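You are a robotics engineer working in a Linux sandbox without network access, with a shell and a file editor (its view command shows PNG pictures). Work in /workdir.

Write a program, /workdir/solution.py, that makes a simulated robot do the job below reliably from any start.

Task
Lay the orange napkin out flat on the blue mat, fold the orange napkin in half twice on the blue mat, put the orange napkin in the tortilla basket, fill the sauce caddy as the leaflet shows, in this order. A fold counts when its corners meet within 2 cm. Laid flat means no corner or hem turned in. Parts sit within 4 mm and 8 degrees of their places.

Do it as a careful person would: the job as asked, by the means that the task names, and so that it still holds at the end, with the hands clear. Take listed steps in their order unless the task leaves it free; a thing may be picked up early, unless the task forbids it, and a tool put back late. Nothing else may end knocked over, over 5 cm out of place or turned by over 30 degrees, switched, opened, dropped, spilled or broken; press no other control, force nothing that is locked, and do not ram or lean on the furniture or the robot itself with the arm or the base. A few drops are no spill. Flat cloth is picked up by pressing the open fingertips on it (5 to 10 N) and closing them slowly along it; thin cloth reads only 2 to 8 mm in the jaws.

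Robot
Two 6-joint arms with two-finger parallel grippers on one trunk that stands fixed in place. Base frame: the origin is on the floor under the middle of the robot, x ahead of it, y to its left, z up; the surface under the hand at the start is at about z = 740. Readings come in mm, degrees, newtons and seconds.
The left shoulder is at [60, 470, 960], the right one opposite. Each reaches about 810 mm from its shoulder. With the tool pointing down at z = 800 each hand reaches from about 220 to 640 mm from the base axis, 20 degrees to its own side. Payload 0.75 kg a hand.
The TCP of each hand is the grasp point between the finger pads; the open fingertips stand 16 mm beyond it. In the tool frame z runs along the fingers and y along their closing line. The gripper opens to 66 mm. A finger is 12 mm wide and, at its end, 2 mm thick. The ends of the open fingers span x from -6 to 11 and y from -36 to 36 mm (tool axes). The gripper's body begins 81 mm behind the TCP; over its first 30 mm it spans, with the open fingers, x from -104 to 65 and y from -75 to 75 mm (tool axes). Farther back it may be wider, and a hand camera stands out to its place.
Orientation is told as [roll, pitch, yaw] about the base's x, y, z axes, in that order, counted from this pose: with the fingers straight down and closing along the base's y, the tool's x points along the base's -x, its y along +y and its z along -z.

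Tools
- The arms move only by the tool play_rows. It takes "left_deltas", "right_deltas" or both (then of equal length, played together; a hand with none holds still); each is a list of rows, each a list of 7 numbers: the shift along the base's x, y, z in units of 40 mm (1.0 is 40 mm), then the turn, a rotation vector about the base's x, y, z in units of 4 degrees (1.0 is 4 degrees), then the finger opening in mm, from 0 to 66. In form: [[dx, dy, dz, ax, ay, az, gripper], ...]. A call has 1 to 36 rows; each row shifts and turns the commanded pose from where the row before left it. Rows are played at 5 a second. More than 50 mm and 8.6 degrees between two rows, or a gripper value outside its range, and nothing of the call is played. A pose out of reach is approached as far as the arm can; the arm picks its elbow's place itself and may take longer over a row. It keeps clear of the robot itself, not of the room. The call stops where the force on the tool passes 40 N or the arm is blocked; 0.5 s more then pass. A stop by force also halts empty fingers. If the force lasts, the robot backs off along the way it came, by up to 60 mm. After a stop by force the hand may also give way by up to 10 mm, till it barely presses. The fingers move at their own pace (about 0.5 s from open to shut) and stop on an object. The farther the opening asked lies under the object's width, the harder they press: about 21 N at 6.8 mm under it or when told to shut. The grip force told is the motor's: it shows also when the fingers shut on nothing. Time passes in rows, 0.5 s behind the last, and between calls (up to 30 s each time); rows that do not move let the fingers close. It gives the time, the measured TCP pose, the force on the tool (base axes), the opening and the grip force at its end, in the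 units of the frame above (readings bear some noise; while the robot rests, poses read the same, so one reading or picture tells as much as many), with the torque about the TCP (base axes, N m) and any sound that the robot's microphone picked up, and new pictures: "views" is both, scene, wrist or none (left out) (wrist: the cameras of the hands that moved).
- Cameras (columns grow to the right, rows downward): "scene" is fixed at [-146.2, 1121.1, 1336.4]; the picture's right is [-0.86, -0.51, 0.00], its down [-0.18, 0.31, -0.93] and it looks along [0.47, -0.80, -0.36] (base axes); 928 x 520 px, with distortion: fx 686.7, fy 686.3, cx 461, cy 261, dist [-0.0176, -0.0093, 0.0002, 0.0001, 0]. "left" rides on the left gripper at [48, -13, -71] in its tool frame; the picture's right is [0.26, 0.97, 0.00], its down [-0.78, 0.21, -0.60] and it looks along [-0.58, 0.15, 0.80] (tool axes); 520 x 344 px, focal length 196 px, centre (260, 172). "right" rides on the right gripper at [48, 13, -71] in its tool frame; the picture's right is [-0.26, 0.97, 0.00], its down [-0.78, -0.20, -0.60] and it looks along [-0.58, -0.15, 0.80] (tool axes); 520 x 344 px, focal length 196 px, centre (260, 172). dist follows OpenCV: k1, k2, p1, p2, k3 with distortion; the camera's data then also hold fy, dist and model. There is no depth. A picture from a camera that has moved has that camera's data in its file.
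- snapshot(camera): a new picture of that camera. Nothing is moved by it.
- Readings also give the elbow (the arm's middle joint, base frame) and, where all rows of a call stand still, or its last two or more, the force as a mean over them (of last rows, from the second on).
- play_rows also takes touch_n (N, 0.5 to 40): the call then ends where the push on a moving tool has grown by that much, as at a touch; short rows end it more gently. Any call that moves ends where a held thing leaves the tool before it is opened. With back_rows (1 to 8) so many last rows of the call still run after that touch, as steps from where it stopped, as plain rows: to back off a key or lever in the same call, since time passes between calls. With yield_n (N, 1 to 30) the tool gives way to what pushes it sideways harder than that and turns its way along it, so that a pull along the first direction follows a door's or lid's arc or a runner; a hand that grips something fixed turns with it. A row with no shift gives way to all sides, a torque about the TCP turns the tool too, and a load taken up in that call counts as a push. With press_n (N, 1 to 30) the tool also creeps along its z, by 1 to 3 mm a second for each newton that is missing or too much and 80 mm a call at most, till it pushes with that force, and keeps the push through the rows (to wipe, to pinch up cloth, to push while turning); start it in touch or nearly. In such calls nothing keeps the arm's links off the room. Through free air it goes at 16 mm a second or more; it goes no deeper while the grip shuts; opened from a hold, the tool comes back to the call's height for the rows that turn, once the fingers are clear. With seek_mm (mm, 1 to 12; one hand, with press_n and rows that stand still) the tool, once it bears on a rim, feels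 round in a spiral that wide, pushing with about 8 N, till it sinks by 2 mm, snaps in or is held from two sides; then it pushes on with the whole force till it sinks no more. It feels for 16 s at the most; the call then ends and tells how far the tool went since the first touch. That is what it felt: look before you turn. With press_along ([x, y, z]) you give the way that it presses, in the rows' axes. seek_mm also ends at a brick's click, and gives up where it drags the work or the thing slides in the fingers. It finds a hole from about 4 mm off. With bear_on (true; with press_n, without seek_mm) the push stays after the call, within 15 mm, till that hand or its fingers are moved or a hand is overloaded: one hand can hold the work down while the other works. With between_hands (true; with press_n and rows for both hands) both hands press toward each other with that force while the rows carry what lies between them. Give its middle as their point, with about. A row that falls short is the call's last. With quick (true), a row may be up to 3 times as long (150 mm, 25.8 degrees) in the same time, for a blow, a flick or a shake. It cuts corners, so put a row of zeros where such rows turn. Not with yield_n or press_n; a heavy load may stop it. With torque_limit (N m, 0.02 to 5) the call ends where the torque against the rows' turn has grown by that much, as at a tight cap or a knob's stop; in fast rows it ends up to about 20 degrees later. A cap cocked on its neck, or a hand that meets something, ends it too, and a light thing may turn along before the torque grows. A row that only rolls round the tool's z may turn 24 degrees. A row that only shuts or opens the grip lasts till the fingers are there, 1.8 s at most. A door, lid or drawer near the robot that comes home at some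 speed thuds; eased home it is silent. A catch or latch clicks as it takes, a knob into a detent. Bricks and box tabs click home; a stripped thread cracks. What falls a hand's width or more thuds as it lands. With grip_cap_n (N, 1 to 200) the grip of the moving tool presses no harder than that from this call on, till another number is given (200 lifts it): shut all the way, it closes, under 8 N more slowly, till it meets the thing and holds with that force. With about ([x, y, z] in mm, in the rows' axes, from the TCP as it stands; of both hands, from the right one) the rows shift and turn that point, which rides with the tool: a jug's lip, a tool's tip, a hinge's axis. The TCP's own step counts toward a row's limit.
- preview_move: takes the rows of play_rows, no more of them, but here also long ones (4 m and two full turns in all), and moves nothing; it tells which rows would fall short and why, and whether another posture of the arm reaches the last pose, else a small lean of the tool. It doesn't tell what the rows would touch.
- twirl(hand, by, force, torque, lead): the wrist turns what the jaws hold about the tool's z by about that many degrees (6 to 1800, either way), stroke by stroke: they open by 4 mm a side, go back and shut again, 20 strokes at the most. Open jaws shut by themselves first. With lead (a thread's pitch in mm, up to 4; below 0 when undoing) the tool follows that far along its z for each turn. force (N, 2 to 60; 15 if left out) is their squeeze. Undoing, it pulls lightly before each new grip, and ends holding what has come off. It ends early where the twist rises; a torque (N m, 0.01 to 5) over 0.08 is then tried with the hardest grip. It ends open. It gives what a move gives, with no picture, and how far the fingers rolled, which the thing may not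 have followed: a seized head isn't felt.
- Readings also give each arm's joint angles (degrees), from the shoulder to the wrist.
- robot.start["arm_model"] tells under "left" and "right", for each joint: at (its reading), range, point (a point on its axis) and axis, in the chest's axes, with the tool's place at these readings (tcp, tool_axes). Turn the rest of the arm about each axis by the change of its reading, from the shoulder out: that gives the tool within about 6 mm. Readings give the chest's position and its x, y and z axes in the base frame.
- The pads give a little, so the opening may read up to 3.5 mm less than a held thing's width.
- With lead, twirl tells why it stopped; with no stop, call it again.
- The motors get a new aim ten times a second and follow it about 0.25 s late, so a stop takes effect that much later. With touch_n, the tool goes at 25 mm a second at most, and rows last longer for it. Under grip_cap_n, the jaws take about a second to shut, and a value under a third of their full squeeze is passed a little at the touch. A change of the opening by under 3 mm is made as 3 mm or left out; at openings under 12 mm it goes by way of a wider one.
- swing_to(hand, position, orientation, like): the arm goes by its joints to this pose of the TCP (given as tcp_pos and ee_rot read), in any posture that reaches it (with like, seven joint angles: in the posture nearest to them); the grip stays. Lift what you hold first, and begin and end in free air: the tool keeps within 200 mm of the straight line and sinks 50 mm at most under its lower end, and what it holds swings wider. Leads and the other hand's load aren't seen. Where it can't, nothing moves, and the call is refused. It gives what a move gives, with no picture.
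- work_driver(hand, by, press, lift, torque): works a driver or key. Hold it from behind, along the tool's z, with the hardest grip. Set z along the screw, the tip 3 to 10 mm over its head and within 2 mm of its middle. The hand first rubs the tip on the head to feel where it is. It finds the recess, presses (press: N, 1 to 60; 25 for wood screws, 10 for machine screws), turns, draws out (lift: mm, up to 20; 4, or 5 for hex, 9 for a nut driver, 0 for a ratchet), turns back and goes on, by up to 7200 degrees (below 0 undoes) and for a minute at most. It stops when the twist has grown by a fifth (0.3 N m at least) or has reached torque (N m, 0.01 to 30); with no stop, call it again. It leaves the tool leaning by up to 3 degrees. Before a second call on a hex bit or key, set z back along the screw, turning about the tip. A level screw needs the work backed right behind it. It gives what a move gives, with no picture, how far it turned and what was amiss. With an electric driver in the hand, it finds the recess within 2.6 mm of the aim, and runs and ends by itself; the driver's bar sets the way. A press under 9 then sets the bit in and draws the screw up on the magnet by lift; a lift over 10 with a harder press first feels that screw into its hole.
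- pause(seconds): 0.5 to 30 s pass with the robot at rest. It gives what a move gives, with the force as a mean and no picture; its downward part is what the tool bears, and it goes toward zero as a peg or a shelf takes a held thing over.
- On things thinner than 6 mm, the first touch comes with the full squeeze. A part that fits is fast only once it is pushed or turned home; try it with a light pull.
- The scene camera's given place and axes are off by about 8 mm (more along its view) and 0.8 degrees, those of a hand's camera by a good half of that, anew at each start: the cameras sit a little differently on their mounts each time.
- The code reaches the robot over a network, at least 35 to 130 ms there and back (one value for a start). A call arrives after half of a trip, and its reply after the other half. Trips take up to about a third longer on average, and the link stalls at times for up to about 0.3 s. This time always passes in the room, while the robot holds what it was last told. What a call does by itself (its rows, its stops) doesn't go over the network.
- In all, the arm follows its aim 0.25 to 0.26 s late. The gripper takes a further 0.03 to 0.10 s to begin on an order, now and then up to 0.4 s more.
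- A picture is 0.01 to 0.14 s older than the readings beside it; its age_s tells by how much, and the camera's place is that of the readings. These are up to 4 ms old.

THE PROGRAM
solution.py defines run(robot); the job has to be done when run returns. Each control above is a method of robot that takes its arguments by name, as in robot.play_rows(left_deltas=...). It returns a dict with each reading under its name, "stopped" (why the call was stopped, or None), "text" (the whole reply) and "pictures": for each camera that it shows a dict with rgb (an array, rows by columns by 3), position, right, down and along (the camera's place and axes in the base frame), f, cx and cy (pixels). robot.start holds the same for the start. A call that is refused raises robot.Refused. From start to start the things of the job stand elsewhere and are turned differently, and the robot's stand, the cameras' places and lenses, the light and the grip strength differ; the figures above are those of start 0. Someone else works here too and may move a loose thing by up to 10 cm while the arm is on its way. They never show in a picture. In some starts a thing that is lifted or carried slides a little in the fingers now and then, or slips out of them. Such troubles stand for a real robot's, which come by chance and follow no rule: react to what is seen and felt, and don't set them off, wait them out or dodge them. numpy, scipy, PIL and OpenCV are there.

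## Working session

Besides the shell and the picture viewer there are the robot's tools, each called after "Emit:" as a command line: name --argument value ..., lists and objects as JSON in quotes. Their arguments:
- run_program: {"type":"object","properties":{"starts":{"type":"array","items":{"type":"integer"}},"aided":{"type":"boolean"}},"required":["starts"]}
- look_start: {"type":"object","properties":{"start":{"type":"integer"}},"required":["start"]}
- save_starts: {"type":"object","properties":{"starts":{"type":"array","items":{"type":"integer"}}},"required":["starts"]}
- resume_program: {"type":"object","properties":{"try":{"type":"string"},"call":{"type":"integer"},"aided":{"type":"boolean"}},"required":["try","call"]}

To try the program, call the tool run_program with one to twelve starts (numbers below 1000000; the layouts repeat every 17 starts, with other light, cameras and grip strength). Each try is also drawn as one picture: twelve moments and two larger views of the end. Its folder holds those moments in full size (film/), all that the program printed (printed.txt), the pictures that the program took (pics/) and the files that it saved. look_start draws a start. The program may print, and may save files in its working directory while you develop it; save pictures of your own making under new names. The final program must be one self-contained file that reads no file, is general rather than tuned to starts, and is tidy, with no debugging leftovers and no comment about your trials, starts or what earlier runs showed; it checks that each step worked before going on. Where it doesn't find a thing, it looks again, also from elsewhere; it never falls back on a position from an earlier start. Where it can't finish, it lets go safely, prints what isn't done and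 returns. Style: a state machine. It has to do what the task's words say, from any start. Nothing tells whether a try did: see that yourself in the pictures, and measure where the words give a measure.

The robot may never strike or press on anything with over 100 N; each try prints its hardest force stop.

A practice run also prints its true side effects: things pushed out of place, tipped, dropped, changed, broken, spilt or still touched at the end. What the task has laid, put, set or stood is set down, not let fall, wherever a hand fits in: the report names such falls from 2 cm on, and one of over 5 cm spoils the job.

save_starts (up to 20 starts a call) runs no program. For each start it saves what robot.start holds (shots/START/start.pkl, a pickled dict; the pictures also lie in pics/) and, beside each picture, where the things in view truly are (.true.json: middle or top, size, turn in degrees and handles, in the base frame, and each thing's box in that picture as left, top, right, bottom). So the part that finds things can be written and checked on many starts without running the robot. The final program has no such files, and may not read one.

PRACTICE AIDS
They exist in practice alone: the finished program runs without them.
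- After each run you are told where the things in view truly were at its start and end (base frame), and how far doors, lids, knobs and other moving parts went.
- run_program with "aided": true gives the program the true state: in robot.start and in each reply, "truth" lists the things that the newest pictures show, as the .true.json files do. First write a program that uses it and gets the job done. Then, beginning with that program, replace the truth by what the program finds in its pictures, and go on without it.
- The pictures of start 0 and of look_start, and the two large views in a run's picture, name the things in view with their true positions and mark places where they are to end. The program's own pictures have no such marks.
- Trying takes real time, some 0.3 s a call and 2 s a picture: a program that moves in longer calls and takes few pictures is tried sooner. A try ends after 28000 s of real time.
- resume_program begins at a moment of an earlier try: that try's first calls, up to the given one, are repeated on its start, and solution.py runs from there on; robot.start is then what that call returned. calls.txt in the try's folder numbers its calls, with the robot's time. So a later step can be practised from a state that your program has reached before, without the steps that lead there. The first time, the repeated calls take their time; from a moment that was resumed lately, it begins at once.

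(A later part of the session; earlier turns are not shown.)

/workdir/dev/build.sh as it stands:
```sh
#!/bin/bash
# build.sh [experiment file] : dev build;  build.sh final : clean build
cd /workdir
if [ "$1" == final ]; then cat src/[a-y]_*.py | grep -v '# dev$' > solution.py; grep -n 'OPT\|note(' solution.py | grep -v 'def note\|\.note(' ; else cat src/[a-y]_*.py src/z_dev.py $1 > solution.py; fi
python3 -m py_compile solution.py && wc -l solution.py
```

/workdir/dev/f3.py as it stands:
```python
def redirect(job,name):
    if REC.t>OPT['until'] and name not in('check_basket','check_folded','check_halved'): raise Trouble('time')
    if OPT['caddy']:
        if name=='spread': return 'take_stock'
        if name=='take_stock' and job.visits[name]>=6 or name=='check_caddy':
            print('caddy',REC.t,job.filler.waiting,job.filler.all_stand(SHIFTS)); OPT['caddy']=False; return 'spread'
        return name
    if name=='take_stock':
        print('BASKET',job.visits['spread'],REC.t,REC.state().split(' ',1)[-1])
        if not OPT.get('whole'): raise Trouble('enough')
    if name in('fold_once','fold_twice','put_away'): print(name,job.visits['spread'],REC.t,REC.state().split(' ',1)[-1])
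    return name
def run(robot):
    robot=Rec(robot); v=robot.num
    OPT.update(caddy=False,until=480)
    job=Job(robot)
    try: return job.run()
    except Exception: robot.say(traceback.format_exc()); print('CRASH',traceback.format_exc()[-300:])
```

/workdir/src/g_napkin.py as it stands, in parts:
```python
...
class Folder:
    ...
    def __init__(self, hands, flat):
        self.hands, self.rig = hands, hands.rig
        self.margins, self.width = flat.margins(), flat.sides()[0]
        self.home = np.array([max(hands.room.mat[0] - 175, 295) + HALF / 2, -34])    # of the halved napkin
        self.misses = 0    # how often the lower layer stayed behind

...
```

```bash
cd /workdir; sed -n 1,75p runs/036_start48/dev.txt | cut -c1-260
```

```text
== cal mat=[442.6,-24.5,-0.1] 
== state to=fold_twice n=0 t=0 
1 play_ w7 t 178.1   ('left', "row 19: the arm would meet the robot's body; short by 9.0 mm and 0.0 degrees") l [274 -12 790] [  3 -28   2] F[ 1 -1  2] w44.0 C [[285,-164,759],[283,-166,743],[263,130,743],[268,125,745]] 0.5 
2 play_ w1 t 178.8   ('left', "row 1: the arm would meet the robot's body; short by 10.0 mm and 0.0 degrees") l [274 -12 789] [  3 -28   2] F[0 0 2] w44.0 C [[285,-164,759],[283,-166,743],[263,130,743],[268,125,745]] 0.5 
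3 play_ w1 t 179.6   ('left', "row 1: the arm would meet the robot's body; short by 9.0 mm and 0.0 degrees") l [274 -12 789] [  3 -28   2] F[ 0 -2  3] w44.0 C [[285,-164,759],[283,-166,743],[263,130,743],[268,125,745]] 0.5 
4 play_ w1 t 180.4   ('left', "row 1: the arm would meet the robot's body; short by 10.0 mm and 0.0 degrees") l [274 -12 789] [  3 -28   2] F[ 0 -1  4] w44.0 C [[285,-164,759],[283,-166,743],[263,130,743],[268,125,745]] 0.5 
   miss {'l': [0.9, -0.7, 13.6]}
   miss {'l': [0.9, -0.7, 13.6]}
   miss {'l': [0.9, -0.7, 13.6]}
   miss {'l': [0.9, -0.7, 13.6]}
5 play_ w9 t 184.8   r [407 -15 775] [-4 -1  8] F[0 0 1] w44.0 C [[285,-164,759],[283,-166,743],[263,130,743],[268,125,745]] 0.5 
6 snaps w3 t None {'camera': 'left'}  C [[285,-164,759],[283,-166,743],[263,130,743],[268,125,745]] 0.5 
== aim s=l off=-1.0 deep=-0.1 
7 snaps w2 t None {'camera': 'right'}  C [[285,-164,759],[283,-166,743],[263,130,743],[268,125,745]] 0.5 
== aim s=r off=-2.5 deep=0.0 
8 play_ w6 t 185.9   ('left', "row 1: the arm would meet the robot's body; short by 6.0 mm and 0.0 degrees") l [274 -12 789] [  3 -28   2] F[2 0 4] w44.0 r [406 -14 770] [-4 -1  8] F[-3 -4  1] w44.0 C [[285,-164,759],[283,-166,743],[263,130,743],[268,125,745]]
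9 play_ w4 t 186.6   ('left', "row 1: the arm would meet the robot's body; short by 6.0 mm and 0.0 degrees") l [274 -12 789] [  3 -28   2] F[ 0 -1  5] w44.0 r [405 -15 767] [-4 -1  8] F[-3 -2  1] w44.0 C [[285,-164,759],[283,-166,743],[263,130,743],[268,125,74
10 play_ w4 t 187.4   ('left', "row 1: the arm would meet the robot's body; short by 7.0 mm and 0.0 degrees") l [274 -12 789] [  3 -28   2] F[1 1 4] w44.0 r [406 -14 767] [-4 -1  8] F[2 1 1] w44.0 C [[285,-164,759],[283,-166,743],[263,130,743],[268,125,745]] 0
11 play_ w4 t 188.2   ('left', "row 1: the arm would meet the robot's body; short by 6.0 mm and 0.0 degrees") l [274 -12 789] [  3 -28   2] F[2 0 4] w44.0 r [405 -14 766] [-4 -1  8] F[0 1 1] w44.0 C [[285,-164,759],[283,-166,743],[263,130,743],[268,125,745]] 0
   miss {'l': [0.9, 0.3, 26.4], 'r': [-1.0, 3.0, 4.6]}
   miss {'l': [0.9, 0.3, 26.4], 'r': [-1.0, 3.0, 4.6]}
   miss {'l': [0.9, 0.3, 26.4], 'r': [-1.0, 3.0, 4.6]}
   miss {'l': [0.9, 0.3, 26.4], 'r': [-1.0, 3.0, 4.6]}
12 play_ w8 t 189.7 {'press_n': 6.0, 'press_along': [0, 0, -1]}  l [275 -13 789] [  3 -28   2] F[1 2 7] w44.0 r [406 -13 760] [-3 -1  8] F[-7 -7 11] w44.3 C [[285,-164,759],[283,-166,743],[263,130,743],[268,125,745]] 0.5 
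== landed l=[-1.7,-0.4] r=[2.6,-1.5] 
13 play_ w5 t 190.9   ('left', "row 3: the arm would meet the robot's body; short by 4.0 mm and 0.0 degrees") l [273 -12 790] [  3 -28   1] F[ 0 -1  5] w44.0 r [407 -16 775] [-3 -1  8] F[ 5  7 -2] w44.0 C [[285,-164,759],[283,-166,743],[263,130,743],[268,125,7
14 play_ w2 t 191.7   ('left', "row 1: the arm would meet the robot's body; short by 7.0 mm and 0.0 degrees") l [273 -12 790] [  3 -28   1] F[ 1 -1  5] w44.0 r [407 -17 773] [-3 -1  8] F[ 5  7 -2] w44.0 C [[285,-164,759],[283,-166,743],[263,130,743],[268,125,7
15 play_ w2 t 192.4   ('left', "row 1: the arm would meet the robot's body; short by 8.0 mm and 0.0 degrees") l [273 -12 790] [  3 -28   1] F[ 0 -1  5] w44.0 r [407 -18 772] [-3 -1  8] F[ 6  8 -2] w44.0 C [[285,-164,759],[283,-166,743],[263,130,743],[268,125,7
16 play_ w2 t 193.2   ('left', "row 1: the arm would meet the robot's body; short by 8.0 mm and 0.0 degrees") l [273 -12 790] [  3 -28   1] F[2 0 5] w44.0 r [407 -18 772] [-3 -1  8] F[ 5  7 -2] w44.0 C [[285,-164,759],[283,-166,743],[263,130,743],[268,125,745]
   miss {'l': [0.0, 1.3, 15.9]}
   miss {'l': [0.0, 1.3, 15.9]}
   miss {'l': [0.0, 1.3, 15.9]}
   miss {'l': [0.0, 1.3, 15.9]}
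17 play_ w3 t 194.0   ('left', "row 1: the arm would meet the robot's body; short by 6.0 mm and 0.0 degrees") l [273 -12 790] [  3 -28   1] F[ 1 -1  5] w44.0 r [408 -17 772] [-2 -2  8] F[-2 -1  1] w44.0 C [[285,-164,759],[283,-166,743],[263,130,743],[268,125,7
18 play_ w6 t 195.3   l [277 -10 762] [  4 -28   2] F[-1  7  6] w43.7 r [407 -22 760] [-4 -1  8] F[-3 -4  2] w44.0 C [[285,-164,760],[283,-166,743],[263,130,743],[268,125,745]] 0.5 
19 play_ w12 t 196.9 {'press_n': 6.0, 'press_along': [0, 0, -1]}  l [277 -10 761] [  4 -28   2] F[-1  5  7] w43.5 r [408 -20 759] [-4 -1  9] F[-4 -5  8] w43.7 C [[285,-164,759],[283,-166,743],[263,130,743],[268,125,745]] 0.5 
== landed l=[-3.7,-2.6] r=[-5.6,0.6] 
20 play_ w6 t 197.6   ('left', "row 1: the arm would meet the robot's body; short by 5.0 mm and 0.0 degrees") l [276  -9 762] [  4 -28   2] F[ 4 -4 -5] w44.0 r [408 -20 764] [-4 -1  8] F[ 1  1 -2] w44.0 C [[285,-164,759],[283,-166,743],[263,130,743],[268,125,7
21 play_ w5 t 198.6   l [276 -16 786] [  3 -28   2] F[ 0  6 -1] w44.0 r [413 -13 790] [-3 -2  8] F[-4 -6  1] w44.0 C [[285,-164,759],[283,-166,743],[263,130,743],[268,125,745]] 0.5 
   miss {'l': [4.6, 0.8, 12.7], 'r': [6.6, 1.3, 18.0]}
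   miss {'l': [4.6, 0.8, 12.7], 'r': [6.6, 1.3, 18.0]}
22 play_ w1 t 199.4   ('left', "row 1: the arm would meet the robot's body; short by 9.0 mm and 0.0 degrees") l [276 -16 786] [  4 -28   2] F[1 6 0] w44.0 r [409 -14 782] [-3 -2  8] F[-3 -5  1] w44.0 C [[285,-164,759],[283,-166,743],[263,130,743],[268,125,745]
23 play_ w2 t 200.1   ('left', "row 1: the arm would meet the robot's body; short by 5.0 mm and 0.0 degrees") l [276 -16 786] [  4 -28   2] F[2 3 1] w44.0 r [409 -13 779] [-3 -2  9] F[-1  0  1] w44.0 C [[285,-164,759],[283,-166,743],[263,130,743],[268,125,745]
24 play_ w2 t 200.9   ('left', "row 1: the arm would meet the robot's body; short by 6.0 mm and 0.0 degrees") l [276 -16 786] [  4 -28   2] F[2 4 0] w44.0 r [409 -13 776] [-3 -2  8] F[0 0 2] w44.0 C [[285,-164,759],[283,-166,743],[263,130,743],[268,125,745]] 0
25 play_ w2 t 201.7   ('left', "row 1: the arm would meet the robot's body; short by 6.0 mm and 0.0 degrees") l [276 -16 786] [  4 -28   2] F[2 3 1] w44.0 r [409 -13 774] [-3 -2  8] F[1 1 2] w44.0 C [[285,-164,759],[283,-166,743],[263,130,743],[268,125,745]] 0
   miss {'l': [4.3, 0.7, 23.8], 'r': [2.7, 1.9, 12.6]}
   miss {'l': [4.3, 0.7, 23.8], 'r': [2.7, 1.9, 12.6]}
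   miss {'l': [4.3, 0.7, 23.8], 'r': [2.7, 1.9, 12.6]}
   miss {'l': [4.3, 0.7, 23.8], 'r': [2.7, 1.9, 12.6]}
26 play_ w20 t 205.2 {'press_n': 8.0, 'press_along': [0, 0, -1]}  l [276 -18 765] [  3 -28   2] F[3 3 3] w0.0 r [410 -12 759] [-3 -2  8] F[-4 -8 11] w5.4 C [[296,-161,755],[288,-166,743],[266,130,743],[276,124,746]] 0.47 
27 play_ w7 t 206.4 {'press_n': 7.0, 'press_along': [0, 0, -1]}  l [276 -18 761] [  3 -28   2] F[0 5 7] w0.0 r [410 -12 759] [-3 -2  8] F[-4 -7  8] w5.4 C [[296,-161,755],[288,-166,743],[266,130,743],[276,124,746]] 0.47 
28 play_ w9 t 208.0 {'press_n': 3, 'press_along': [0, 0, -1]}  l [276 -18 761] [  3 -28   2] F[1 6 5] w0.0 r [410 -12 759] [-3 -2  8] F[-1 -2  5] w2.4 C [[296,-161,755],[288,-166,743],[267,130,743],[277,123,746]] 0.47 
29 snaps w1 t None {'camera': 'left'}  C [[296,-161,755],[288,-166,743],[267,130,743],[277,123,746]] 0.47 
30 snaps w1 t None {'camera': 'right'}  C [[296,-161,755],[288,-166,743],[267,130,743],[277,123,746]] 0.47 
== tuck  
31 play_ w9 t 209.3   l [276 -20 775] [  3 -28   2] F[ 3 -3 -4] w0.0 r [407 -14 775] [-4 -1  8] F[ 2  2 -2] w1.6 C [[295,-161,755],[288,-166,743],[269,128,743],[279,122,746]] 0.47 
== pinch s=l k=N n=0 op=44 roll=0 F=8.0 w=(0.0,0.0,0.0) rl=0.1 
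== pinch s=r k=N n=0 op=44 roll=0 F=8.0 w=(5.4,2.4,1.6) rl=-0.7 
32 play_ w6 t 210.3   l [276 -16 781] [  3 -28   2] F[ 3 -7 -2] w50.0 C [[295,-161,755],[288,-166,743],[269,128,743],[279,122,746]] 0.47 
   miss {'l': [0.0, -4.4, 3.8]}
33 play_ w7 t 211.4   l [277 -12 765] [  3 -28   2] F[ 0 -1  2] w50.0 C [[295,-161,755],[288,-166,743],[269,128,743],[279,122,746]] 0.47 
34 play_ w9 t 213.0 {'press_n': 6.0, 'press_along': [0, 0, -1]}  l [277 -13 760] [  3 -28   2] F[-1  5 11] w49.1 C [[295,-161,755],[288,-166,743],[269,128,743],[279,122,746]] 0.47 
== landed l=[-1.2,0.8] 
35 play_ w59 t 221.8 {'press_n': 8.0, 'press_along': [0, 0, -1]}  l [277 -12 760] [  3 -28   2] F[-2  5 10] w3.0 C [[287,-151,757],[282,-154,743],[265,120,743],[274,115,746]] 0.45 
36 play_ w9 t 222.9 {'press_n': 7.0, 'press_along': [0, 0, -1]}  l [277 -12 760] [  3 -28   2] F[0 6 8] w3.0 C [[287,-151,757],[282,-154,743],[265,120,743],[274,115,746]] 0.45 
37 play_ w8 t 224.0 {'press_n': 3, 'press_along': [0, 0, -1]}  l [277 -12 760] [  3 -28   2] F[0 1 6] w2.7 C [[287,-151,757],[282,-154,743],[265,120,743],[274,115,746]] 0.45 
38 snaps w1 t None {'camera': 'left'}  C [[287,-151,757],[282,-154,743],[265,120,743],[274,115,746]] 0.45 
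== tuck  
39 play_ w8 t 225.3   l [277 -12 778] [  3 -28   1] F[ 2 -6 -3] w2.7 C [[286,-149,757],[281,-152,743],[264,117,743],[274,113,746]] 0.45 
== pinch s=l k=N n=1 op=50 roll=0 F=8.0 w=(3.0,2.7,2.7) rl=-0.4 
40 play_ w8 t 226.4   l [276 -10 791] [  3 -28   1] F[ 2 -2 -2] w2.7 r [406 -13 784] [-4 -1  8] F[ 0  1 -3] w1.6 C [[282,-144,757],[277,-147,743],[263,115,743],[273,111,746]] 0.44 
   miss {'r': [-1.3, -1.7, -5.8]}
41 snaps w1 t None {'camera': 'left'}  C [[282,-144,757],[277,-147,743],[263,115,743],[273,111,746]] 0.44 
== mid2 bare=100.0 w=2.7 
42 play_ w55 t 232.3   l [290  11 776] [  3 -28   0] F[ 2 -6 -3] w2.7 r [425   5 772] [ 0 -4  6] F[-6 -9  2] w1.6 C [[296,-128,758],[296,-129,743],[296,-123,743],[301,-111,743]] 0.25 
```

```bash
cd /workdir; python3 - <<'EOF'
import re,glob,collections
D=collections.defaultdict(list)
for f in glob.glob('runs/027_start*/dev.txt')+glob.glob('runs/03*_start*/dev.txt'):
    t0=None;prevpress=False
    for l in open(f):
        m=re.match(r'\d+ play_ w(\d+) t ([\d.]+)',l)
        if not m: continue
        t=float(m.group(2)); pr='press_n' in l
        if pr and t0 and t-t0>2.6: D[(len(re.findall(r' [lr] \[',l)),f[5:7])].append(round(t-t0,1))
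        t0=t
for k,v in D.items(): print(k,sorted(collections.Counter(map(round,v)).items()))
EOF
sed -i 's/max(hands.room.mat\[0\] - 175, 295)/max(hands.room.mat[0] - 175, 303)/' src/g_napkin.py; sed -n '/def leading/,/return np.array(led)/p' src/a_core.py | head -3; python3 - <<'EOF'
import pickle
f=open('/workdir/runs/036_start48/log.pkl','rb')
import numpy as np
np.set_printoptions(precision=3,suppress=True,linewidth=150)
while True:
    try: n,name,k,r=pickle.load(f)
    except EOFError: break
    if n==35 and name=='play_rows': print(np.array(k['left_deltas'])); print(r['text'][:700])
EOF
```

```text
(1, '02') [(3, 1), (4, 67)]
(2, '02') [(3, 5), (4, 89), (5, 1), (6, 2)]
(2, '03') [(4, 5)]
(1, '03') [(4, 3), (9, 1)]
    def leading(self, rows, press):
        """The rows to command so that the soft arm follows the given ones."""
        joints, led = self.joints, []
[[ 0.004  0.     0.    -0.    -0.    -0.    50.   ]
 [-0.004 -0.    -0.     0.     0.     0.    50.   ]
 [ 0.004  0.     0.    -0.    -0.    -0.    50.   ]
 [-0.004 -0.    -0.     0.     0.     0.    50.   ]
 [ 0.004  0.     0.    -0.    -0.    -0.    50.   ]
 [-0.004 -0.    -0.     0.     0.     0.    50.   ]
 [ 0.004  0.     0.    -0.    -0.    -0.    50.   ]
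 [-0.004 -0.    -0.     0.     0.     0.    41.667]
 [ 0.004  0.     0.    -0.    -0.    -0.    33.333]
 [-0.004 -0.    -0.     0.     0.     0.    25.   ]
 [ 0.004  0.     0.    -0.    -0.    -0.    16.667]
 [-0.004 -0.    -0.     0.     0.     0.     8.333]
 [ 0.004  0.     0.    -0.    -0.    -0.     0.   ]
 [-0.004 -0.    -0.     0.     0.     0.     0.   ]
 [ 0.004  0.     0.    -0.    -0.    -0.     0.   ]]
t: 221.8
left_tcp_pos: [276.8, -12.4, 760.3]
left_ee_rot: [2.7, -28.1, 1.6]
left_force: [-2.1, 5.1, 9.8]
left_ft_torque: [-0.01, 0.02, -0.06]
left_gripper_width: 3.0
left_finger_force: 7.0
left_joint angles: [76.0, 49.1, 0.0, 76.5, -34.4, 56.0, 98.3]
left_elbow: [123.8, 212.0, 1111.1]
right_tcp_pos: [407.0, -12.3, 779.5]
right_ee_rot: [-3.2, -1.5, 8.1]
right_force: [1.2, 1.4, -2.4]
right_ft_torque: [0.06, 0.06, 0.03]
right_gripper_width: 1.6
right_finger_force: 25.9
right_joint angles: [54.0, 60.0, 0.0, 45.3, -3.4, 76.0, 46.8]
right_elbow: [229.9, -235.9, 1058.0]
left joints allow a turn about the tool's z of: [40.0, -30.0]
chest position: [0.0, 0.0, 960.0]
chest axes: [[1.0, 0.0, 0.0001], [
```

```bash
cd /workdir; dev/build.sh dev/f3.py
```

```text
2592 solution.py
```

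Emit:
run_program --starts '[51,52,53,54,55,56]' --aided true

```text
start 51: the program ran to its end; ended at 587 s after 318 calls; force stops 0; side effects: none; picture: runs/037_start51/film.png
truly, at the start (base frame, mm): orange napkin middle [616.0, 375.0, 756.0], its own corners [[530.0, 439.0, 758.0], [594.0, 327.0, 742.0], [627.0, 339.0, 783.0], [661.0, 456.0, 741.0]], 29% lying open; blue mat top [435.0, -25.0, 742.0], turned -90.0 degrees; tortilla basket top [364.0, 324.0, 745.0], turned -99.0 degrees; sauce caddy middle [503.0, -440.0, 770.0], turned -93.0 degrees; red sauce bottle middle [370.0, -510.0, 801.0], turned -91.0 degrees; green sauce bottle middle [376.0, -275.0, 801.0], turned -39.0 degrees; yellow sauce bottle middle [331.0, -442.0, 801.0], turned -48.0 degrees; salt shaker middle [441.0, -279.0, 774.0], turned 178.0 degrees; pepper shaker middle [265.0, -353.0, 774.0], turned -121.0 degrees; chili shaker middle [279.0, -272.0, 774.0], turned -51.0 degrees; tortilla basket middle [364.0, 324.0, 757.0], turned -99.0 degrees
truly, at the end (base frame, mm): orange napkin middle [369.0, -41.0, 745.0], its own corners [[305.0, 99.0, 754.0], [304.0, -191.0, 746.0], [301.0, -189.0, 743.0], [300.0, 103.0, 748.0]], 49% lying open; blue mat top [435.0, -25.0, 742.0], turned -90.0 degrees; tortilla basket top [364.0, 324.0, 745.0], turned -99.0 degrees; sauce caddy middle [503.0, -440.0, 770.0], turned -93.0 degrees; red sauce bottle middle [370.0, -510.0, 801.0], turned -91.0 degrees; green sauce bottle middle [376.0, -275.0, 801.0], turned -39.0 degrees; yellow sauce bottle middle [331.0, -442.0, 801.0], turned -48.0 degrees; salt shaker middle [441.0, -279.0, 774.0], turned 178.0 degrees; pepper shaker middle [265.0, -353.0, 774.0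], turned -121.0 degrees; chili shaker middle [279.0, -272.0, 774.0], turned -51.0 degrees; tortilla basket middle [364.0, 324.0, 757.0], turned -99.0 degrees
fold_once 5 191.4 P[283,283,294,295,402,415] o0.99
fold_once 13 460.8 P[283,289,291,291,405,412] o0.94
Stopped: time. Not done: fold the napkin in half twice; put the napkin in the basket; fill the sauce caddy.

start 52: the program ran to its end; ended at 485 s after 256 calls; force stops 0; side effects: none; picture: runs/037_start52/film.png
truly, at the start (base frame, mm): orange napkin middle [632.0, 350.0, 757.0], its own corners [[578.0, 420.0, 750.0], [616.0, 300.0, 742.0], [625.0, 305.0, 773.0], [661.0, 452.0, 741.0]], 29% lying open; blue mat top [435.0, -25.0, 742.0], turned -90.0 degrees; tortilla basket top [371.0, 336.0, 745.0], turned -105.0 degrees; sauce caddy middle [524.0, -326.0, 770.0], turned 4.0 degrees; red sauce bottle middle [431.0, -456.0, 801.0], turned -97.0 degrees; green sauce bottle middle [525.0, -538.0, 801.0], turned -116.0 degrees; yellow sauce bottle middle [304.0, -421.0, 801.0], turned -2.0 degrees; salt shaker middle [319.0, -536.0, 774.0], turned -150.0 degrees; pepper shaker middle [358.0, -344.0, 774.0], turned -111.0 degrees; chili shaker middle [305.0, -280.0, 774.0], turned 34.0 degrees; tortilla basket middle [371.0, 336.0, 757.0], turned -105.0 degrees; sauce caddy leaflet middle [766.0, -216.0, 873.0], turned -89.0 degrees
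truly, at the end (base frame, mm): orange napkin middle [367.0, 336.0, 751.0], its own corners [[291.0, 274.0, 752.0], [286.0, 274.0, 754.0], [288.0, 288.0, 754.0], [288.0, 295.0, 748.0]], 25% lying open; blue mat top [435.0, -25.0, 742.0], turned -90.0 degrees; tortilla basket top [371.0, 336.0, 745.0], turned -105.0 degrees; sauce caddy middle [524.0, -326.0, 770.0], turned 4.0 degrees; red sauce bottle middle [431.0, -456.0, 801.0], turned -97.0 degrees; green sauce bottle middle [525.0, -538.0, 801.0], turned -116.0 degrees; yellow sauce bottle middle [304.0, -421.0, 801.0], turned -2.0 degrees; salt shaker middle [319.0, -536.0, 774.0], turned -150.0 degrees; pepper shaker middle [358.0, -344.0, 774.0], turned -111.0 degrees; chili shaker middle [305.0, -280.0, 774.0], turned 34.0 degrees; tortilla basket middle [371.0, 336.0, 757.0], turned -105.0 degrees
fold_once 11 367.6 P[286,292,294,295,410,415] o0.98
fold_twice 11 410.3 P[3,21,271,274,287,290] o0.49
put_away 11 456.0 P[4,9,12,24,32,35] o0.26
Stopped: time. Not done: fill the sauce caddy.
Not in the caddy: red bottle, green bottle, yellow bottle, salt shaker, pepper shaker, chili shaker.

start 53: the program ran to its end; ended at 485 s after 245 calls; force stops 0; side effects: none; picture: runs/037_start53/film.png
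truly, at the start (base frame, mm): orange napkin middle [658.0, 301.0, 759.0], its own corners [[594.0, 377.0, 741.0], [626.0, 243.0, 742.0], [650.0, 278.0, 783.0], [682.0, 394.0, 741.0]], 28% lying open; blue mat top [435.0, -25.0, 742.0], turned -90.0 degrees; tortilla basket top [391.0, 338.0, 745.0], turned -95.0 degrees; sauce caddy middle [577.0, -348.0, 770.0], turned 163.0 degrees; red sauce bottle middle [299.0, -459.0, 801.0], turned -44.0 degrees; green sauce bottle middle [379.0, -415.0, 801.0], turned 96.0 degrees; yellow sauce bottle middle [410.0, -481.0, 801.0], turned 113.0 degrees; salt shaker middle [354.0, -280.0, 774.0], turned 141.0 degrees; pepper shaker middle [391.0, -574.0, 774.0], turned -77.0 degrees; chili shaker middle [345.0, -347.0, 774.0], turned -110.0 degrees; tortilla basket middle [391.0, 338.0, 757.0], turned -95.0 degrees
truly, at the end (base frame, mm): orange napkin middle [438.0, -9.0, 744.0], its own corners [[587.0, 101.0, 754.0], [564.0, -165.0, 743.0], [277.0, -139.0, 743.0], [315.0, 151.0, 746.0]], 93% lying open; blue mat top [435.0, -25.0, 742.0], turned -90.0 degrees; tortilla basket top [391.0, 338.0, 745.0], turned -95.0 degrees; sauce caddy middle [577.0, -348.0, 770.0], turned 163.0 degrees; red sauce bottle middle [299.0, -459.0, 801.0], turned -44.0 degrees; green sauce bottle middle [379.0, -415.0, 801.0], turned 96.0 degrees; yellow sauce bottle middle [410.0, -481.0, 801.0], turned 113.0 degrees; salt shaker middle [354.0, -280.0, 774.0], turned 141.0 degrees; pepper shaker middle [391.0, -574.0, 774.0], turned -77.0 degrees; chili shaker middle [345.0, -347.0, 774.0], turned -110.0 degrees; tortilla basket middle [391.0, 338.0, 757.0], turned -95.0 degrees
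fold_once 5 185.7 P[277,282,284,292,398,405] o0.97
Stopped: time. Not done: lay the napkin out flat; fold the napkin in half twice; put the napkin in the basket; fill the sauce caddy.

start 54: the program ran to its end; ended at 496 s after 269 calls; force stops 0; side effects: none; picture: runs/037_start54/film.png
truly, at the start (base frame, mm): orange napkin middle [608.0, 341.0, 755.0], its own corners [[545.0, 407.0, 753.0], [573.0, 300.0, 742.0], [632.0, 326.0, 776.0], [664.0, 443.0, 741.0]], 30% lying open; blue mat top [435.0, -25.0, 742.0], turned -90.0 degrees; tortilla basket top [381.0, 372.0, 745.0], turned -80.0 degrees; sauce caddy middle [553.0, -352.0, 770.0], turned 159.0 degrees; red sauce bottle middle [340.0, -475.0, 801.0], turned 148.0 degrees; green sauce bottle middle [444.0, -530.0, 801.0], turned -116.0 degrees; yellow sauce bottle middle [399.0, -369.0, 801.0], turned -98.0 degrees; salt shaker middle [322.0, -407.0, 774.0], turned -176.0 degrees; pepper shaker middle [357.0, -552.0, 774.0], turned -170.0 degrees; chili shaker middle [324.0, -325.0, 774.0], turned -133.0 degrees; tortilla basket middle [381.0, 372.0, 757.0], turned -80.0 degrees
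truly, at the end (base frame, mm): orange napkin middle [382.0, -33.0, 748.0], its own corners [[334.0, -165.0, 751.0], [324.0, 97.0, 749.0], [315.0, 93.0, 743.0], [321.0, -172.0, 743.0]], 41% lying open; blue mat top [435.0, -25.0, 742.0], turned -90.0 degrees; sauce caddy middle [553.0, -352.0, 770.0], turned 159.0 degrees; red sauce bottle middle [340.0, -475.0, 801.0], turned 148.0 degrees; green sauce bottle middle [444.0, -530.0, 801.0], turned -116.0 degrees; yellow sauce bottle middle [399.0, -369.0, 801.0], turned -98.0 degrees; salt shaker middle [322.0, -407.0, 774.0], turned -176.0 degrees; pepper shaker middle [357.0, -552.0, 774.0], turned -170.0 degrees; chili shaker middle [324.0, -325.0, 774.0], turned -133.0 degrees; tortilla basket middle [381.0, 372.0, 757.0], turned -80.0 degrees
fold_once 8 300.0 P[287,288,288,290,407,408] o0.95
fold_twice 8 363.6 P[5,13,282,286,287,291] o0.48
fold_twice 8 429.9 P[5,7,285,286,286,287] o0.47
Stopped: time. Not done: fold the napkin in half twice; put the napkin in the basket; fill the sauce caddy.

start 55: the program ran to its end; ended at 412 s after 219 calls; force stops 0; side effects: none; picture: runs/037_start55/film.png
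truly, at the start (base frame, mm): orange napkin middle [628.0, 335.0, 756.0], its own corners [[582.0, 427.0, 751.0], [574.0, 306.0, 741.0], [659.0, 315.0, 768.0], [690.0, 407.0, 741.0]], 29% lying open; blue mat top [435.0, -25.0, 742.0], turned -90.0 degrees; tortilla basket top [395.0, 329.0, 745.0], turned -85.0 degrees; sauce caddy middle [588.0, -372.0, 770.0], turned 93.0 degrees; red sauce bottle middle [245.0, -315.0, 801.0], turned -98.0 degrees; green sauce bottle middle [287.0, -498.0, 801.0], turned 110.0 degrees; yellow sauce bottle middle [373.0, -406.0, 801.0], turned -167.0 degrees; salt shaker middle [387.0, -318.0, 774.0], turned 5.0 degrees; pepper shaker middle [408.0, -506.0, 774.0], turned 126.0 degrees; chili shaker middle [289.0, -431.0, 774.0], turned 150.0 degrees; tortilla basket middle [395.0, 329.0, 757.0], turned -85.0 degrees; sauce caddy leaflet middle [789.0, -250.0, 873.0], turned -86.0 degrees
truly, at the end (base frame, mm): orange napkin middle [392.0, 339.0, 752.0], its own corners [[351.0, 269.0, 746.0], [346.0, 288.0, 762.0], [320.0, 266.0, 746.0], [306.0, 285.0, 758.0]], 25% lying open; blue mat top [435.0, -25.0, 742.0], turned -90.0 degrees; tortilla basket top [395.0, 329.0, 745.0], turned -85.0 degrees; sauce caddy middle [588.0, -372.0, 770.0], turned 93.0 degrees; red sauce bottle middle [245.0, -315.0, 801.0], turned -98.0 degrees; green sauce bottle middle [287.0, -498.0, 801.0], turned 110.0 degrees; yellow sauce bottle middle [373.0, -406.0, 801.0], turned -167.0 degrees; salt shaker middle [387.0, -318.0, 774.0], turned 5.0 degrees; pepper shaker middle [408.0, -506.0, 774.0], turned 126.0 degrees; chili shaker middle [289.0, -431.0, 774.0], turned 150.0 degrees; tortilla basket middle [395.0, 329.0, 757.0], turned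 -85.0 degrees
fold_once 7 260.1 P[273,287,290,292,400,408] o0.98
fold_twice 7 344.4 P[13,21,262,262,273,274] o0.47
put_away 7 381.1 P[12,22,27,35,40,42] o0.24
BASKET 7 409.9 P[20,24,31,34,40,48] o0.25
Stopped: enough. Not done: fill the sauce caddy.
Not in the caddy: red bottle, green bottle, yellow bottle, salt shaker, pepper shaker, chili shaker.

start 56: the program ran to its end; ended at 514 s after 240 calls; force stops 0; side effects: none; picture: runs/037_start56/film.png
truly, at the start (base frame, mm): orange napkin middle [660.0, 346.0, 754.0], its own corners [[591.0, 413.0, 753.0], [617.0, 298.0, 742.0], [687.0, 347.0, 767.0], [697.0, 459.0, 741.0]], 31% lying open; blue mat top [435.0, -25.0, 742.0], turned -90.0 degrees; tortilla basket top [377.0, 340.0, 745.0], turned -77.0 degrees; sauce caddy middle [558.0, -382.0, 770.0], turned -143.0 degrees; red sauce bottle middle [395.0, -304.0, 801.0], turned -168.0 degrees; green sauce bottle middle [258.0, -438.0, 801.0], turned -55.0 degrees; yellow sauce bottle middle [274.0, -525.0, 801.0], turned -81.0 degrees; salt shaker middle [265.0, -368.0, 774.0], turned -20.0 degrees; pepper shaker middle [398.0, -387.0, 774.0], turned 160.0 degrees; chili shaker middle [303.0, -277.0, 774.0], turned -26.0 degrees; tortilla basket middle [377.0, 340.0, 757.0], turned -77.0 degrees
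truly, at the end (base frame, mm): orange napkin middle [412.0, 6.0, 754.0], its own corners [[387.0, -57.0, 764.0], [256.0, -69.0, 756.0], [395.0, 6.0, 744.0], [576.0, 119.0, 743.0]], 41% lying open; blue mat top [435.0, -25.0, 742.0], turned -90.0 degrees; tortilla basket top [377.0, 340.0, 745.0], turned -77.0 degrees; sauce caddy middle [558.0, -382.0, 770.0], turned -143.0 degrees; red sauce bottle middle [395.0, -304.0, 801.0], turned -168.0 degrees; green sauce bottle middle [258.0, -438.0, 801.0], turned -55.0 degrees; yellow sauce bottle middle [274.0, -525.0, 801.0], turned -81.0 degrees; salt shaker middle [265.0, -368.0, 774.0], turned -20.0 degrees; pepper shaker middle [398.0, -387.0, 774.0], turned 160.0 degrees; chili shaker middle [303.0, -277.0, 774.0], turned -26.0 degrees; tortilla basket middle [377.0, 340.0, 757.0], turned -77.0 degrees
Stopped: time. Not done: lay the napkin out flat; fold the napkin in half twice; put the napkin in the basket; fill the sauce caddy.
```

```bash
cd /workdir; python3 dev/ev.py 037 51 52 53 54 55 56
```

```text
--- 51 [30:0] ONE lN+ [47:31] hem174 lE+ rE+ T151 [63:66] hem232 lE- rE+ lE- lE+ T268 [84:87] hem296 lE- rE+ lE+ T270 [101:97] 
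  fold_once#104 aiml1.5 aimr3.0 L L lN+ rN+ [118:50 h24] N[-18,-7][6,-14] [129:40 h14] [132:49] hem234 lE+ rE+ T269 [147:56] hem288 lE- rE- lE+ rE- rE+ T271 [170:37] ONE lN+ [181:34] hem124 lN+ rN+ T264 
  [198:55] hem240 lE+ rE+ T259 [211:68] hem140 lN+ rN+ T232 [225:81] hem290 lE+ rE+ T269 [239:94] 
  fold_once#242 aiml1.5 aimr0.5 L L lN+ rN+ [260:48 h12] N[6,-11][-7,-8] [271:49 h7] strip1.5 N[6,0] [282:49 h6] N[6,9][-0,-4] [293:49 h7] N[1,-13][-2,-3] [304:49 h15] N[6,16][-2,-5] [314:49 h6]
--- 52 [30:0] ONE lN+ [43:33] hem160 lN+ rN+ T257 [59:25] hem136 lN+ rN+ T260 [75:24] hem140 lN+ rN+ T262 [90:27] ONE lN+ [101:23] hem126 lN+ rN+ T157 [115:32] hem132 lE- rE+ lE- lE- UNTAKEN 
  [133:32] hem50 lN+ rN+ T172 [150:30] hem138 lE+ rE+ T265 [164:84] hem222 lE+ rE- rE+ T270 [183:96] 
  fold_once#186 aiml4.5 aimr2.0 L L lN+ rN+ [202:48 h22] strip2.5 N[5,0] [212:48 h21] strip5.0 
  fold_twice#215 aimr1.0 L lN- rN+ L lN+ bare100.0%,w3.2 [239:25 q35] 
  put_away#242 lS+ 
  check_basket#253 [253:25 b21]
--- 53 [30:0] ONE lN+ [43:24] hem80 lN+ rN+ T180 [59:59] hem210 lE+ rE- rE+ T202 [80:83] hem288 lE+ rE- rE+ T268 [99:96] 
  fold_once#102 aiml3.0 aimr-3.0 L L lN+ rN+ [118:49 h18] N[-12,-6][6,-3] [129:49 h13] N[6,6][-1,9] [141:40 h10] [145:49] hem270 lE+ rE+ T266 [158:52] hem266 lE+ rE+ T259 [171:53] ONE lN+ 
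  [182:34] hem58 lN+ rN+ T237 [196:34] hem156 lE+ rE+ T247 [212:41] hem248 lE+ rE+ T262 [228:70] hem300 lN+ rN+ T261
--- 54 [30:0] ONE lN- lN+ [47:31] hem118 lN+ rN+ T260 [64:41] hem158 lE+ rE+ T264 [80:64] hem272 lE- rE+ lE- lE- UNTAKEN [96:64] hem264 lE+ rE+ T241 [111:84] hem298 lN- rN+ lN+ T252 [132:80] hem262 lE+ rE+ T270 
  [145:95] 
  fold_once#148 aiml2.0 aimr0.0 L L lN+ rN+ [164:48 h14] N[6,4][2,3] [175:48 h13] strip-1.0 N[9,-0] [185:48 h13] strip3.5 
  fold_twice#188 aiml-3.0 aimr-3.5 L lN- rN+ L lN- L lN- [213:46 h13] N[-0,11][-1,-6] [224:46 h7] strip3.0 
  fold_twice#227 aiml0.5 aimr-4.0 L L lN- rN+ L L lN- L L lN- [265:40 h15]
--- 55 [30:0] ONE lN+ [43:29] hem0 lN+ rN+ T190 [59:40] hem126 lE+ rE+ T274 [73:41] hem226 lE- rE+ lE- lE+ SLIP [94:42] hem168 lE+ rE+ T247 [110:81] hem286 lE- rE+ lE+ T266 [129:96] 
  fold_once#132 aiml-1.5 aimr-1.5 L lN+ rN+ [145:45 h17] N[-5,-6][-0,-8] [156:46 h24] N[-1,5][-10,2] [167:45 h16] strip-0.5 N[8,-0] [179:46 h21] strip9.5 
  fold_twice#182 aiml-2.0 aimr-1.5 L L lN+ rN+ bare100.0%,w2.4 [202:23 q42] 
  put_away#205 lS+ 
  check_basket#216 [216:25 b48]
--- 56 [30:0] ONE lN+ [45:35] hem0 lN+ rN+ T262 [61:40] hem136 lN+ rN+ T216 [78:32] hem100 lE+ rE+ T231 [92:84] hem282 lE- rE- lE+ rE- rE- UNTAKEN [110:84] hem272 lE+ rE- rE- rE- UNTAKEN [128:85] hem266 lE+ rE+ T269 
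  [141:86] hem290 lN+ rN+ T237 [156:66] hem190 lN+ rN+ T213 [172:66] hem240 lE+ rE+ T270 [185:90] hem284 lE+ rE+ T261 [200:76] hem288 lE+ rE- rE- rE- UNTAKEN [227:78] ONE lN+
```

```bash
cd /workdir; cat dev/tops.py; python3 dev/tops.py 037 51#101 51#118 51#129 51#260 52#202 52#239 53#118 53#141 54#164 55#145 55#179 55#202
```

```text
"top views at look marks: tops.py PREFIX 48#97 48#108 ... [half=170] [res=1.1] [cols=4]"
exec(open('/workdir/dev/lib.py').read())
o=dict(half=170,res=1.15,cols=4); o.update({a.split('=')[0]:float(a.split('=')[1]) for a in sys.argv[2:] if '=' in a}); R={}; I=[]
for a in sys.argv[2:]:
    if '=' in a: continue
    s,ns=a.split('#'); r=R.setdefault(s,None) or Run(f'{sys.argv[1]}_start{s}'); R[s]=r
    for n in ns.split(','):
        n=min(m for m in r.at('look')+r.at('inbasket') if m>=int(n)); V=[r.view(*x) for x in r.raws if n-1<=x[0]<=n and x[1] in HANDS]; c=r.corners[n]
        sh=Sheet(V,r.mat,c.mean(0)); sh=Sheet(V,r.mat,sh.middle if sh.area else c.mean(0),half=260); im=draw_sheet(sh,V,None,res=o['res'],half=o['half']); m=sh.origin+260
        for i,p in enumerate(c):
            q=(int((m[1]+o['half']-p[1])/o['res']),int((m[0]+o['half']-p[0])/o['res'])); cv2.circle(im,q,3,[(0,0,255),(255,0,0),(0,255,255),(255,0,255)][i],-1); cv2.putText(im,'%d'%(p[2]-742),(q[0]+4,q[1]+(-5,12)[i%2]),0,0.33,(255,255,255),1)
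        cv2.putText(im,f'{s}#{n}',(2,12),0,0.45,(255,255,255),1); I.append(im)
k=int(o['cols']); I+=[I[0]*0]*(-len(I)%k); cv2.imwrite('/workdir/tmp/a.png',np.vstack([np.hstack(I[i:i+k]) for i in range(0,len(I),k)]))
```

View /workdir/tmp/a.png

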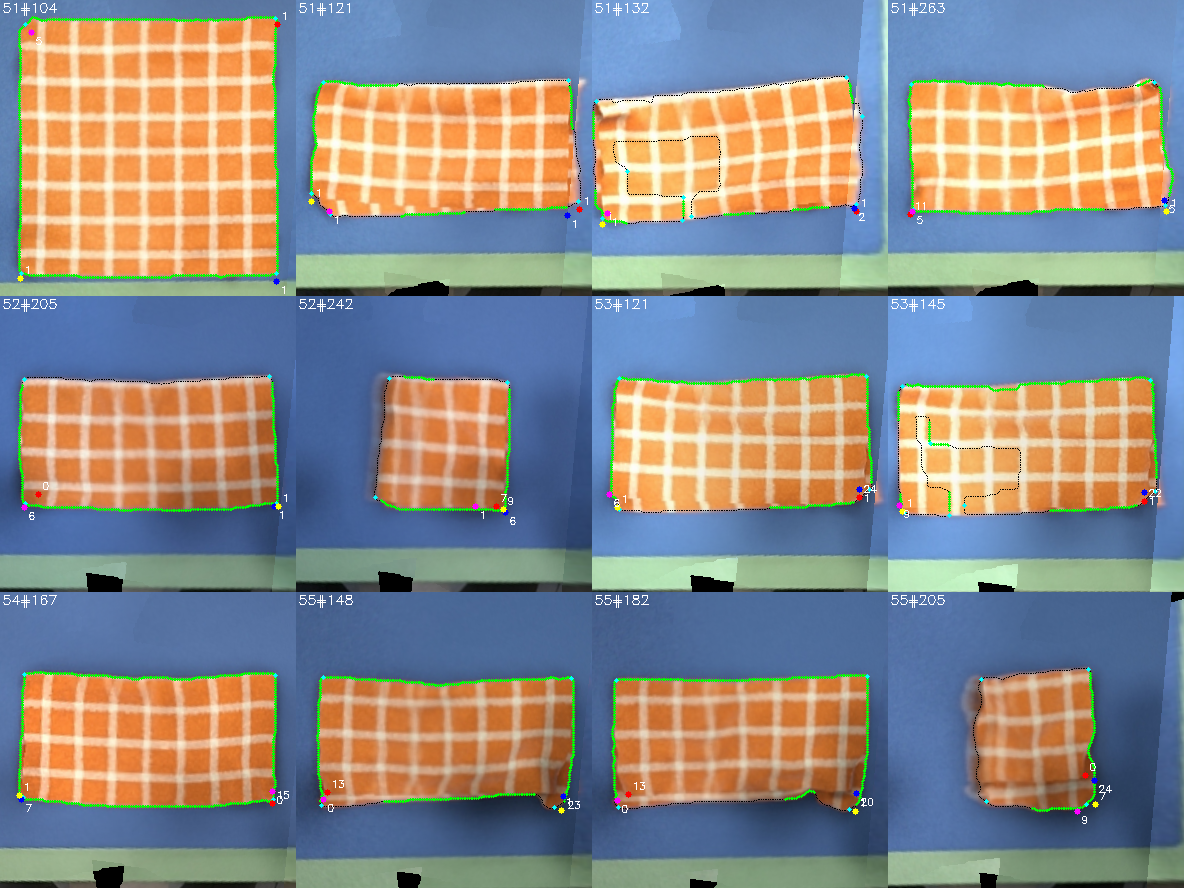

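```bash
cd /workdir; diff <(sed -n '/^class Grab/,/^def stirred/p' old27/f_cloth.py) <(sed -n '/^class Grab/,/^def stirred/p' src/f_cloth.py); sed -n '/def pinch/,/def grips/p' old27/f_cloth.py; awk '/to=fold_once/{f=1} f{print} /to=check_halved/{if(f) exit}' runs/037_start51/dev.txt | cut -c1-250
```

```text
7,8c7
<         self.roll, self.by_edge, self.still = np.zeros(3), False, False
<         self.unroll = 0.0  # dev
---
>         self.roll, self.by_edge, self.still, self.onward = np.zeros(3), False, False, None
11c10
<     def at_edge(cls, edge, inward, reach, still=True, roll=4.0):
---
>     def at_edge(cls, edge, inward, reach, still=False, roll=5.0):
14c13,14
<         The outer finger is rolled lower; with `still`, the inner one does not drag the cloth.
---
>         The outer finger is rolled lower. With `still`, the inner one stays where it is;
>         else the hand rolls level as it closes.
16d15
<         reach, still, roll, unroll = vary(reach, still, roll)  # dev
20c19,25
<         grab.unroll = unroll  # dev
---
>         return grab
> 
>     @classmethod
>     def on_line(cls, edge, inward, onward, inset):
>         """The fingers close on a line that runs inward from the edge; `onward` leads across it."""
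>         grab = cls(edge + inset * inward, inward, 44, strict=6.0)
>         grab.onward = onward
24c29
<         self.point, self.opening = self.point + 3 * self.inward, min(self.opening + 9, OPEN)
---
>         self.point, self.opening = self.point + 3 * self.inward, min(self.opening + 6, OPEN)
29,31c34,36
<         shifts = -np.diff(shares, prepend=1)[:, None] * at(self.inward, 0) * self.opening / 80 * self.still
<         turns = np.diff(np.clip(3 * shares - 1.5, 0, 1), prepend=1)[:, None] * self.roll * self.unroll / 4
<         return stirred(np.c_[shifts, turns, self.opening * shares])
---
>         shifts = -np.diff(shares, prepend=1)[:, None] * at(self.inward, 0) * self.opening / 80
>         turns = np.diff(np.clip(3 * shares - 1.5, 0, 1), prepend=1)[:, None] * self.roll * 0.3
>         return stirred(np.c_[shifts * self.still, turns * (not self.still), self.opening * shares])
    def pinch(self, grabs, stances):
        """Pinch the cloth and lift it a little; a hand that gets none tries again."""
        rig = self.rig

        def goal(side):
            outward = along(rig.arms[side].outward(grabs[side].point))
            return at(grabs[side].point - CREEP * outward, MAT_Z), stances[side][2]

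        if not self.approach({side: goal(side) for side in grabs}, {side: grabs[side].opening for side in grabs}):
            note('blocked', why=rig.stopped)  # dev
            return False
        empty = list(grabs)
        for attempt in range(3):
            if attempt:
                for side in empty:
                    grabs[side].widen()
                rig.move({side: [pose(goal(side)[0] + 20 * UP, goal(side)[1], grabs[side].opening), pose()]
                          for side in empty})
            rig.move({side: pose(goal(side)[0] + 5 * UP, goal(side)[1], pace=7) for side in empty})
            self.squeeze({side: grabs[side] for side in empty})
            w0 = {s: rig.arms[s].width for s in empty}; t0 = {s: rig.arms[s].pose() for s in empty}  # dev
            rig.move({side: [pose(rig.tip(side) + 14 * UP, pace=7), pose()] for side in empty})
            pinched(rig, grabs, empty, attempt, w0, t0)  # dev
            empty = [side for side in empty if not self.grips(side)]
            if not empty:
                break
        self.headings = {side: stances[side][1] for side in grabs}
        return not empty

    def squeeze(self, grabs):
        """Press the open fingertips on the cloth and close them slowly, until they bite."""
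        rig = self.rig
        rig.play({side: grab.closing() for side, grab in grabs.items()}, press_n=OPT['press'], press_along=DOWN)
        OPT['first'] = {s: (rig.arms[s].width, rig.reply[s + "_finger_force"], bool(rig.stopped)) for s in grabs}  # dev
        for force in (OPT['press'] - 1, 3, 2):
            if all(rig.arms[side].width < 4 and rig.reply[side + "_finger_force"] > 14 for side in grabs):
                break
            rig.play(dict.fromkeys(grabs, stirred(np.zeros((3, 7)))), press_n=force, press_along=DOWN)

    def grips(self, side):
== state to=fold_once n=104 t=191.4 
105 play_ w5 t 194.7   l [399 123 774] [ -1   1 -89] F[0 0 1] w44.0 r [ 396 -158  776] [ 4  0 89] F[0 0 1] w44.0 C [[548,-163,743],[253,-162,743],[256,132,743],[539,120,747]] 0.99 
106 snaps w1 t None {'camera': 'left'}  C [[548,-163,743],[253,-162,743],[256,132,743],[539,120,747]] 0.99 
== aim s=l off=1.5 deep=2.3 
107 snaps w1 t None {'camera': 'right'}  C [[548,-163,743],[253,-162,743],[256,132,743],[539,120,747]] 0.99 
== aim s=r off=3.0 deep=-0.0 
108 play_ w2 t 195.9   l [398 120 762] [ -1   1 -89] F[0 2 2] w44.0 r [ 398 -160  763] [ 4  0 89] F[0 0 2] w44.0 C [[548,-163,743],[253,-162,743],[256,132,743],[539,120,747]] 0.99 
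109 play_ w8 t 197.5 {'press_n': 6.0, 'press_along': [0, 0, -1]}  l [400 118 760] [  0   0 -89] F[-3  5 12] w44.2 r [ 399 -159  761] [ 3  0 89] F[-4 -5 11] w44.1 C [[548,-163,743],[253,-162,743],[256,132,743],[539,120,747]] 0.99 
== landed l=[-0.0,0.2] r=[-1.6,2.1] 
110 play_ w5 t 198.5   r [ 401 -158  776] [ 3  1 89] F[ 0  0 -2] w44.0 C [[548,-163,743],[253,-162,743],[256,132,743],[539,120,747]] 0.99 
111 play_ w4 t 199.5   r [ 400 -157  763] [ 3  0 89] F[0 0 2] w44.0 C [[548,-163,743],[253,-162,743],[256,132,743],[539,120,747]] 0.99 
112 play_ w8 t 201.1 {'press_n': 6.0, 'press_along': [0, 0, -1]}  r [ 399 -157  760] [ 3  1 89] F[-5 -5 13] w44.1 C [[548,-163,743],[253,-162,743],[256,132,743],[539,120,747]] 0.99 
== landed r=[-1.1,-0.3] 
113 play_ w19 t 204.7 {'press_n': 8.0, 'press_along': [0, 0, -1]}  l [396 115 759] [  0   1 -89] F[-4  4 10] w1.8 r [ 400 -155  761] [ 3  0 89] F[-4 -3  9] w1.8 C [[535,-166,743],[268,-162,743],[273,133,743],[530,121,747]] 0.92 
114 snaps w1 t None {'camera': 'left'}  C [[535,-166,743],[268,-162,743],[273,133,743],[530,121,747]] 0.92 
115 snaps w2 t None {'camera': 'right'}  C [[535,-166,743],[268,-162,743],[273,133,743],[530,121,747]] 0.92 
== tuck  
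116 play_ w7 t 206.2   l [397 113 778] [  0   1 -89] F[ 0  1 -2] w1.8 r [ 399 -155  776] [ 3  0 89] F[ 1  1 -3] w1.8 C [[532,-168,743],[267,-161,743],[277,134,743],[530,120,747]] 0.91 
== pinch s=l k=N n=0 op=44 roll=0 F=8.0 w=(1.8,1.8,1.8) rl=0.2 
== pinch s=r k=N n=0 op=44 roll=0 F=8.0 w=(1.8,1.8,1.8) rl=-0.3 
117 play_ w24 t 212.0   l [431  96 775] [  0   1 -90] F[-4  4  1] w1.8 r [ 430 -176  776] [ 3  0 89] F[-4 -3  2] w1.8 C [[303,-190,743],[296,-177,743],[313,117,743],[301,96,743]] 0.49 
118 play_ w7 t 215.3   l [457  94 825] [  0   1 -90] F[ 0 -1 -3] w39.8 r [ 458 -173  826] [ 4  0 89] F[-1  1 -3] w39.8 C [[303,-191,743],[297,-177,743],[313,117,743],[301,96,743]] 0.5 
== state to=check_halved n=118 t=215.3 
```

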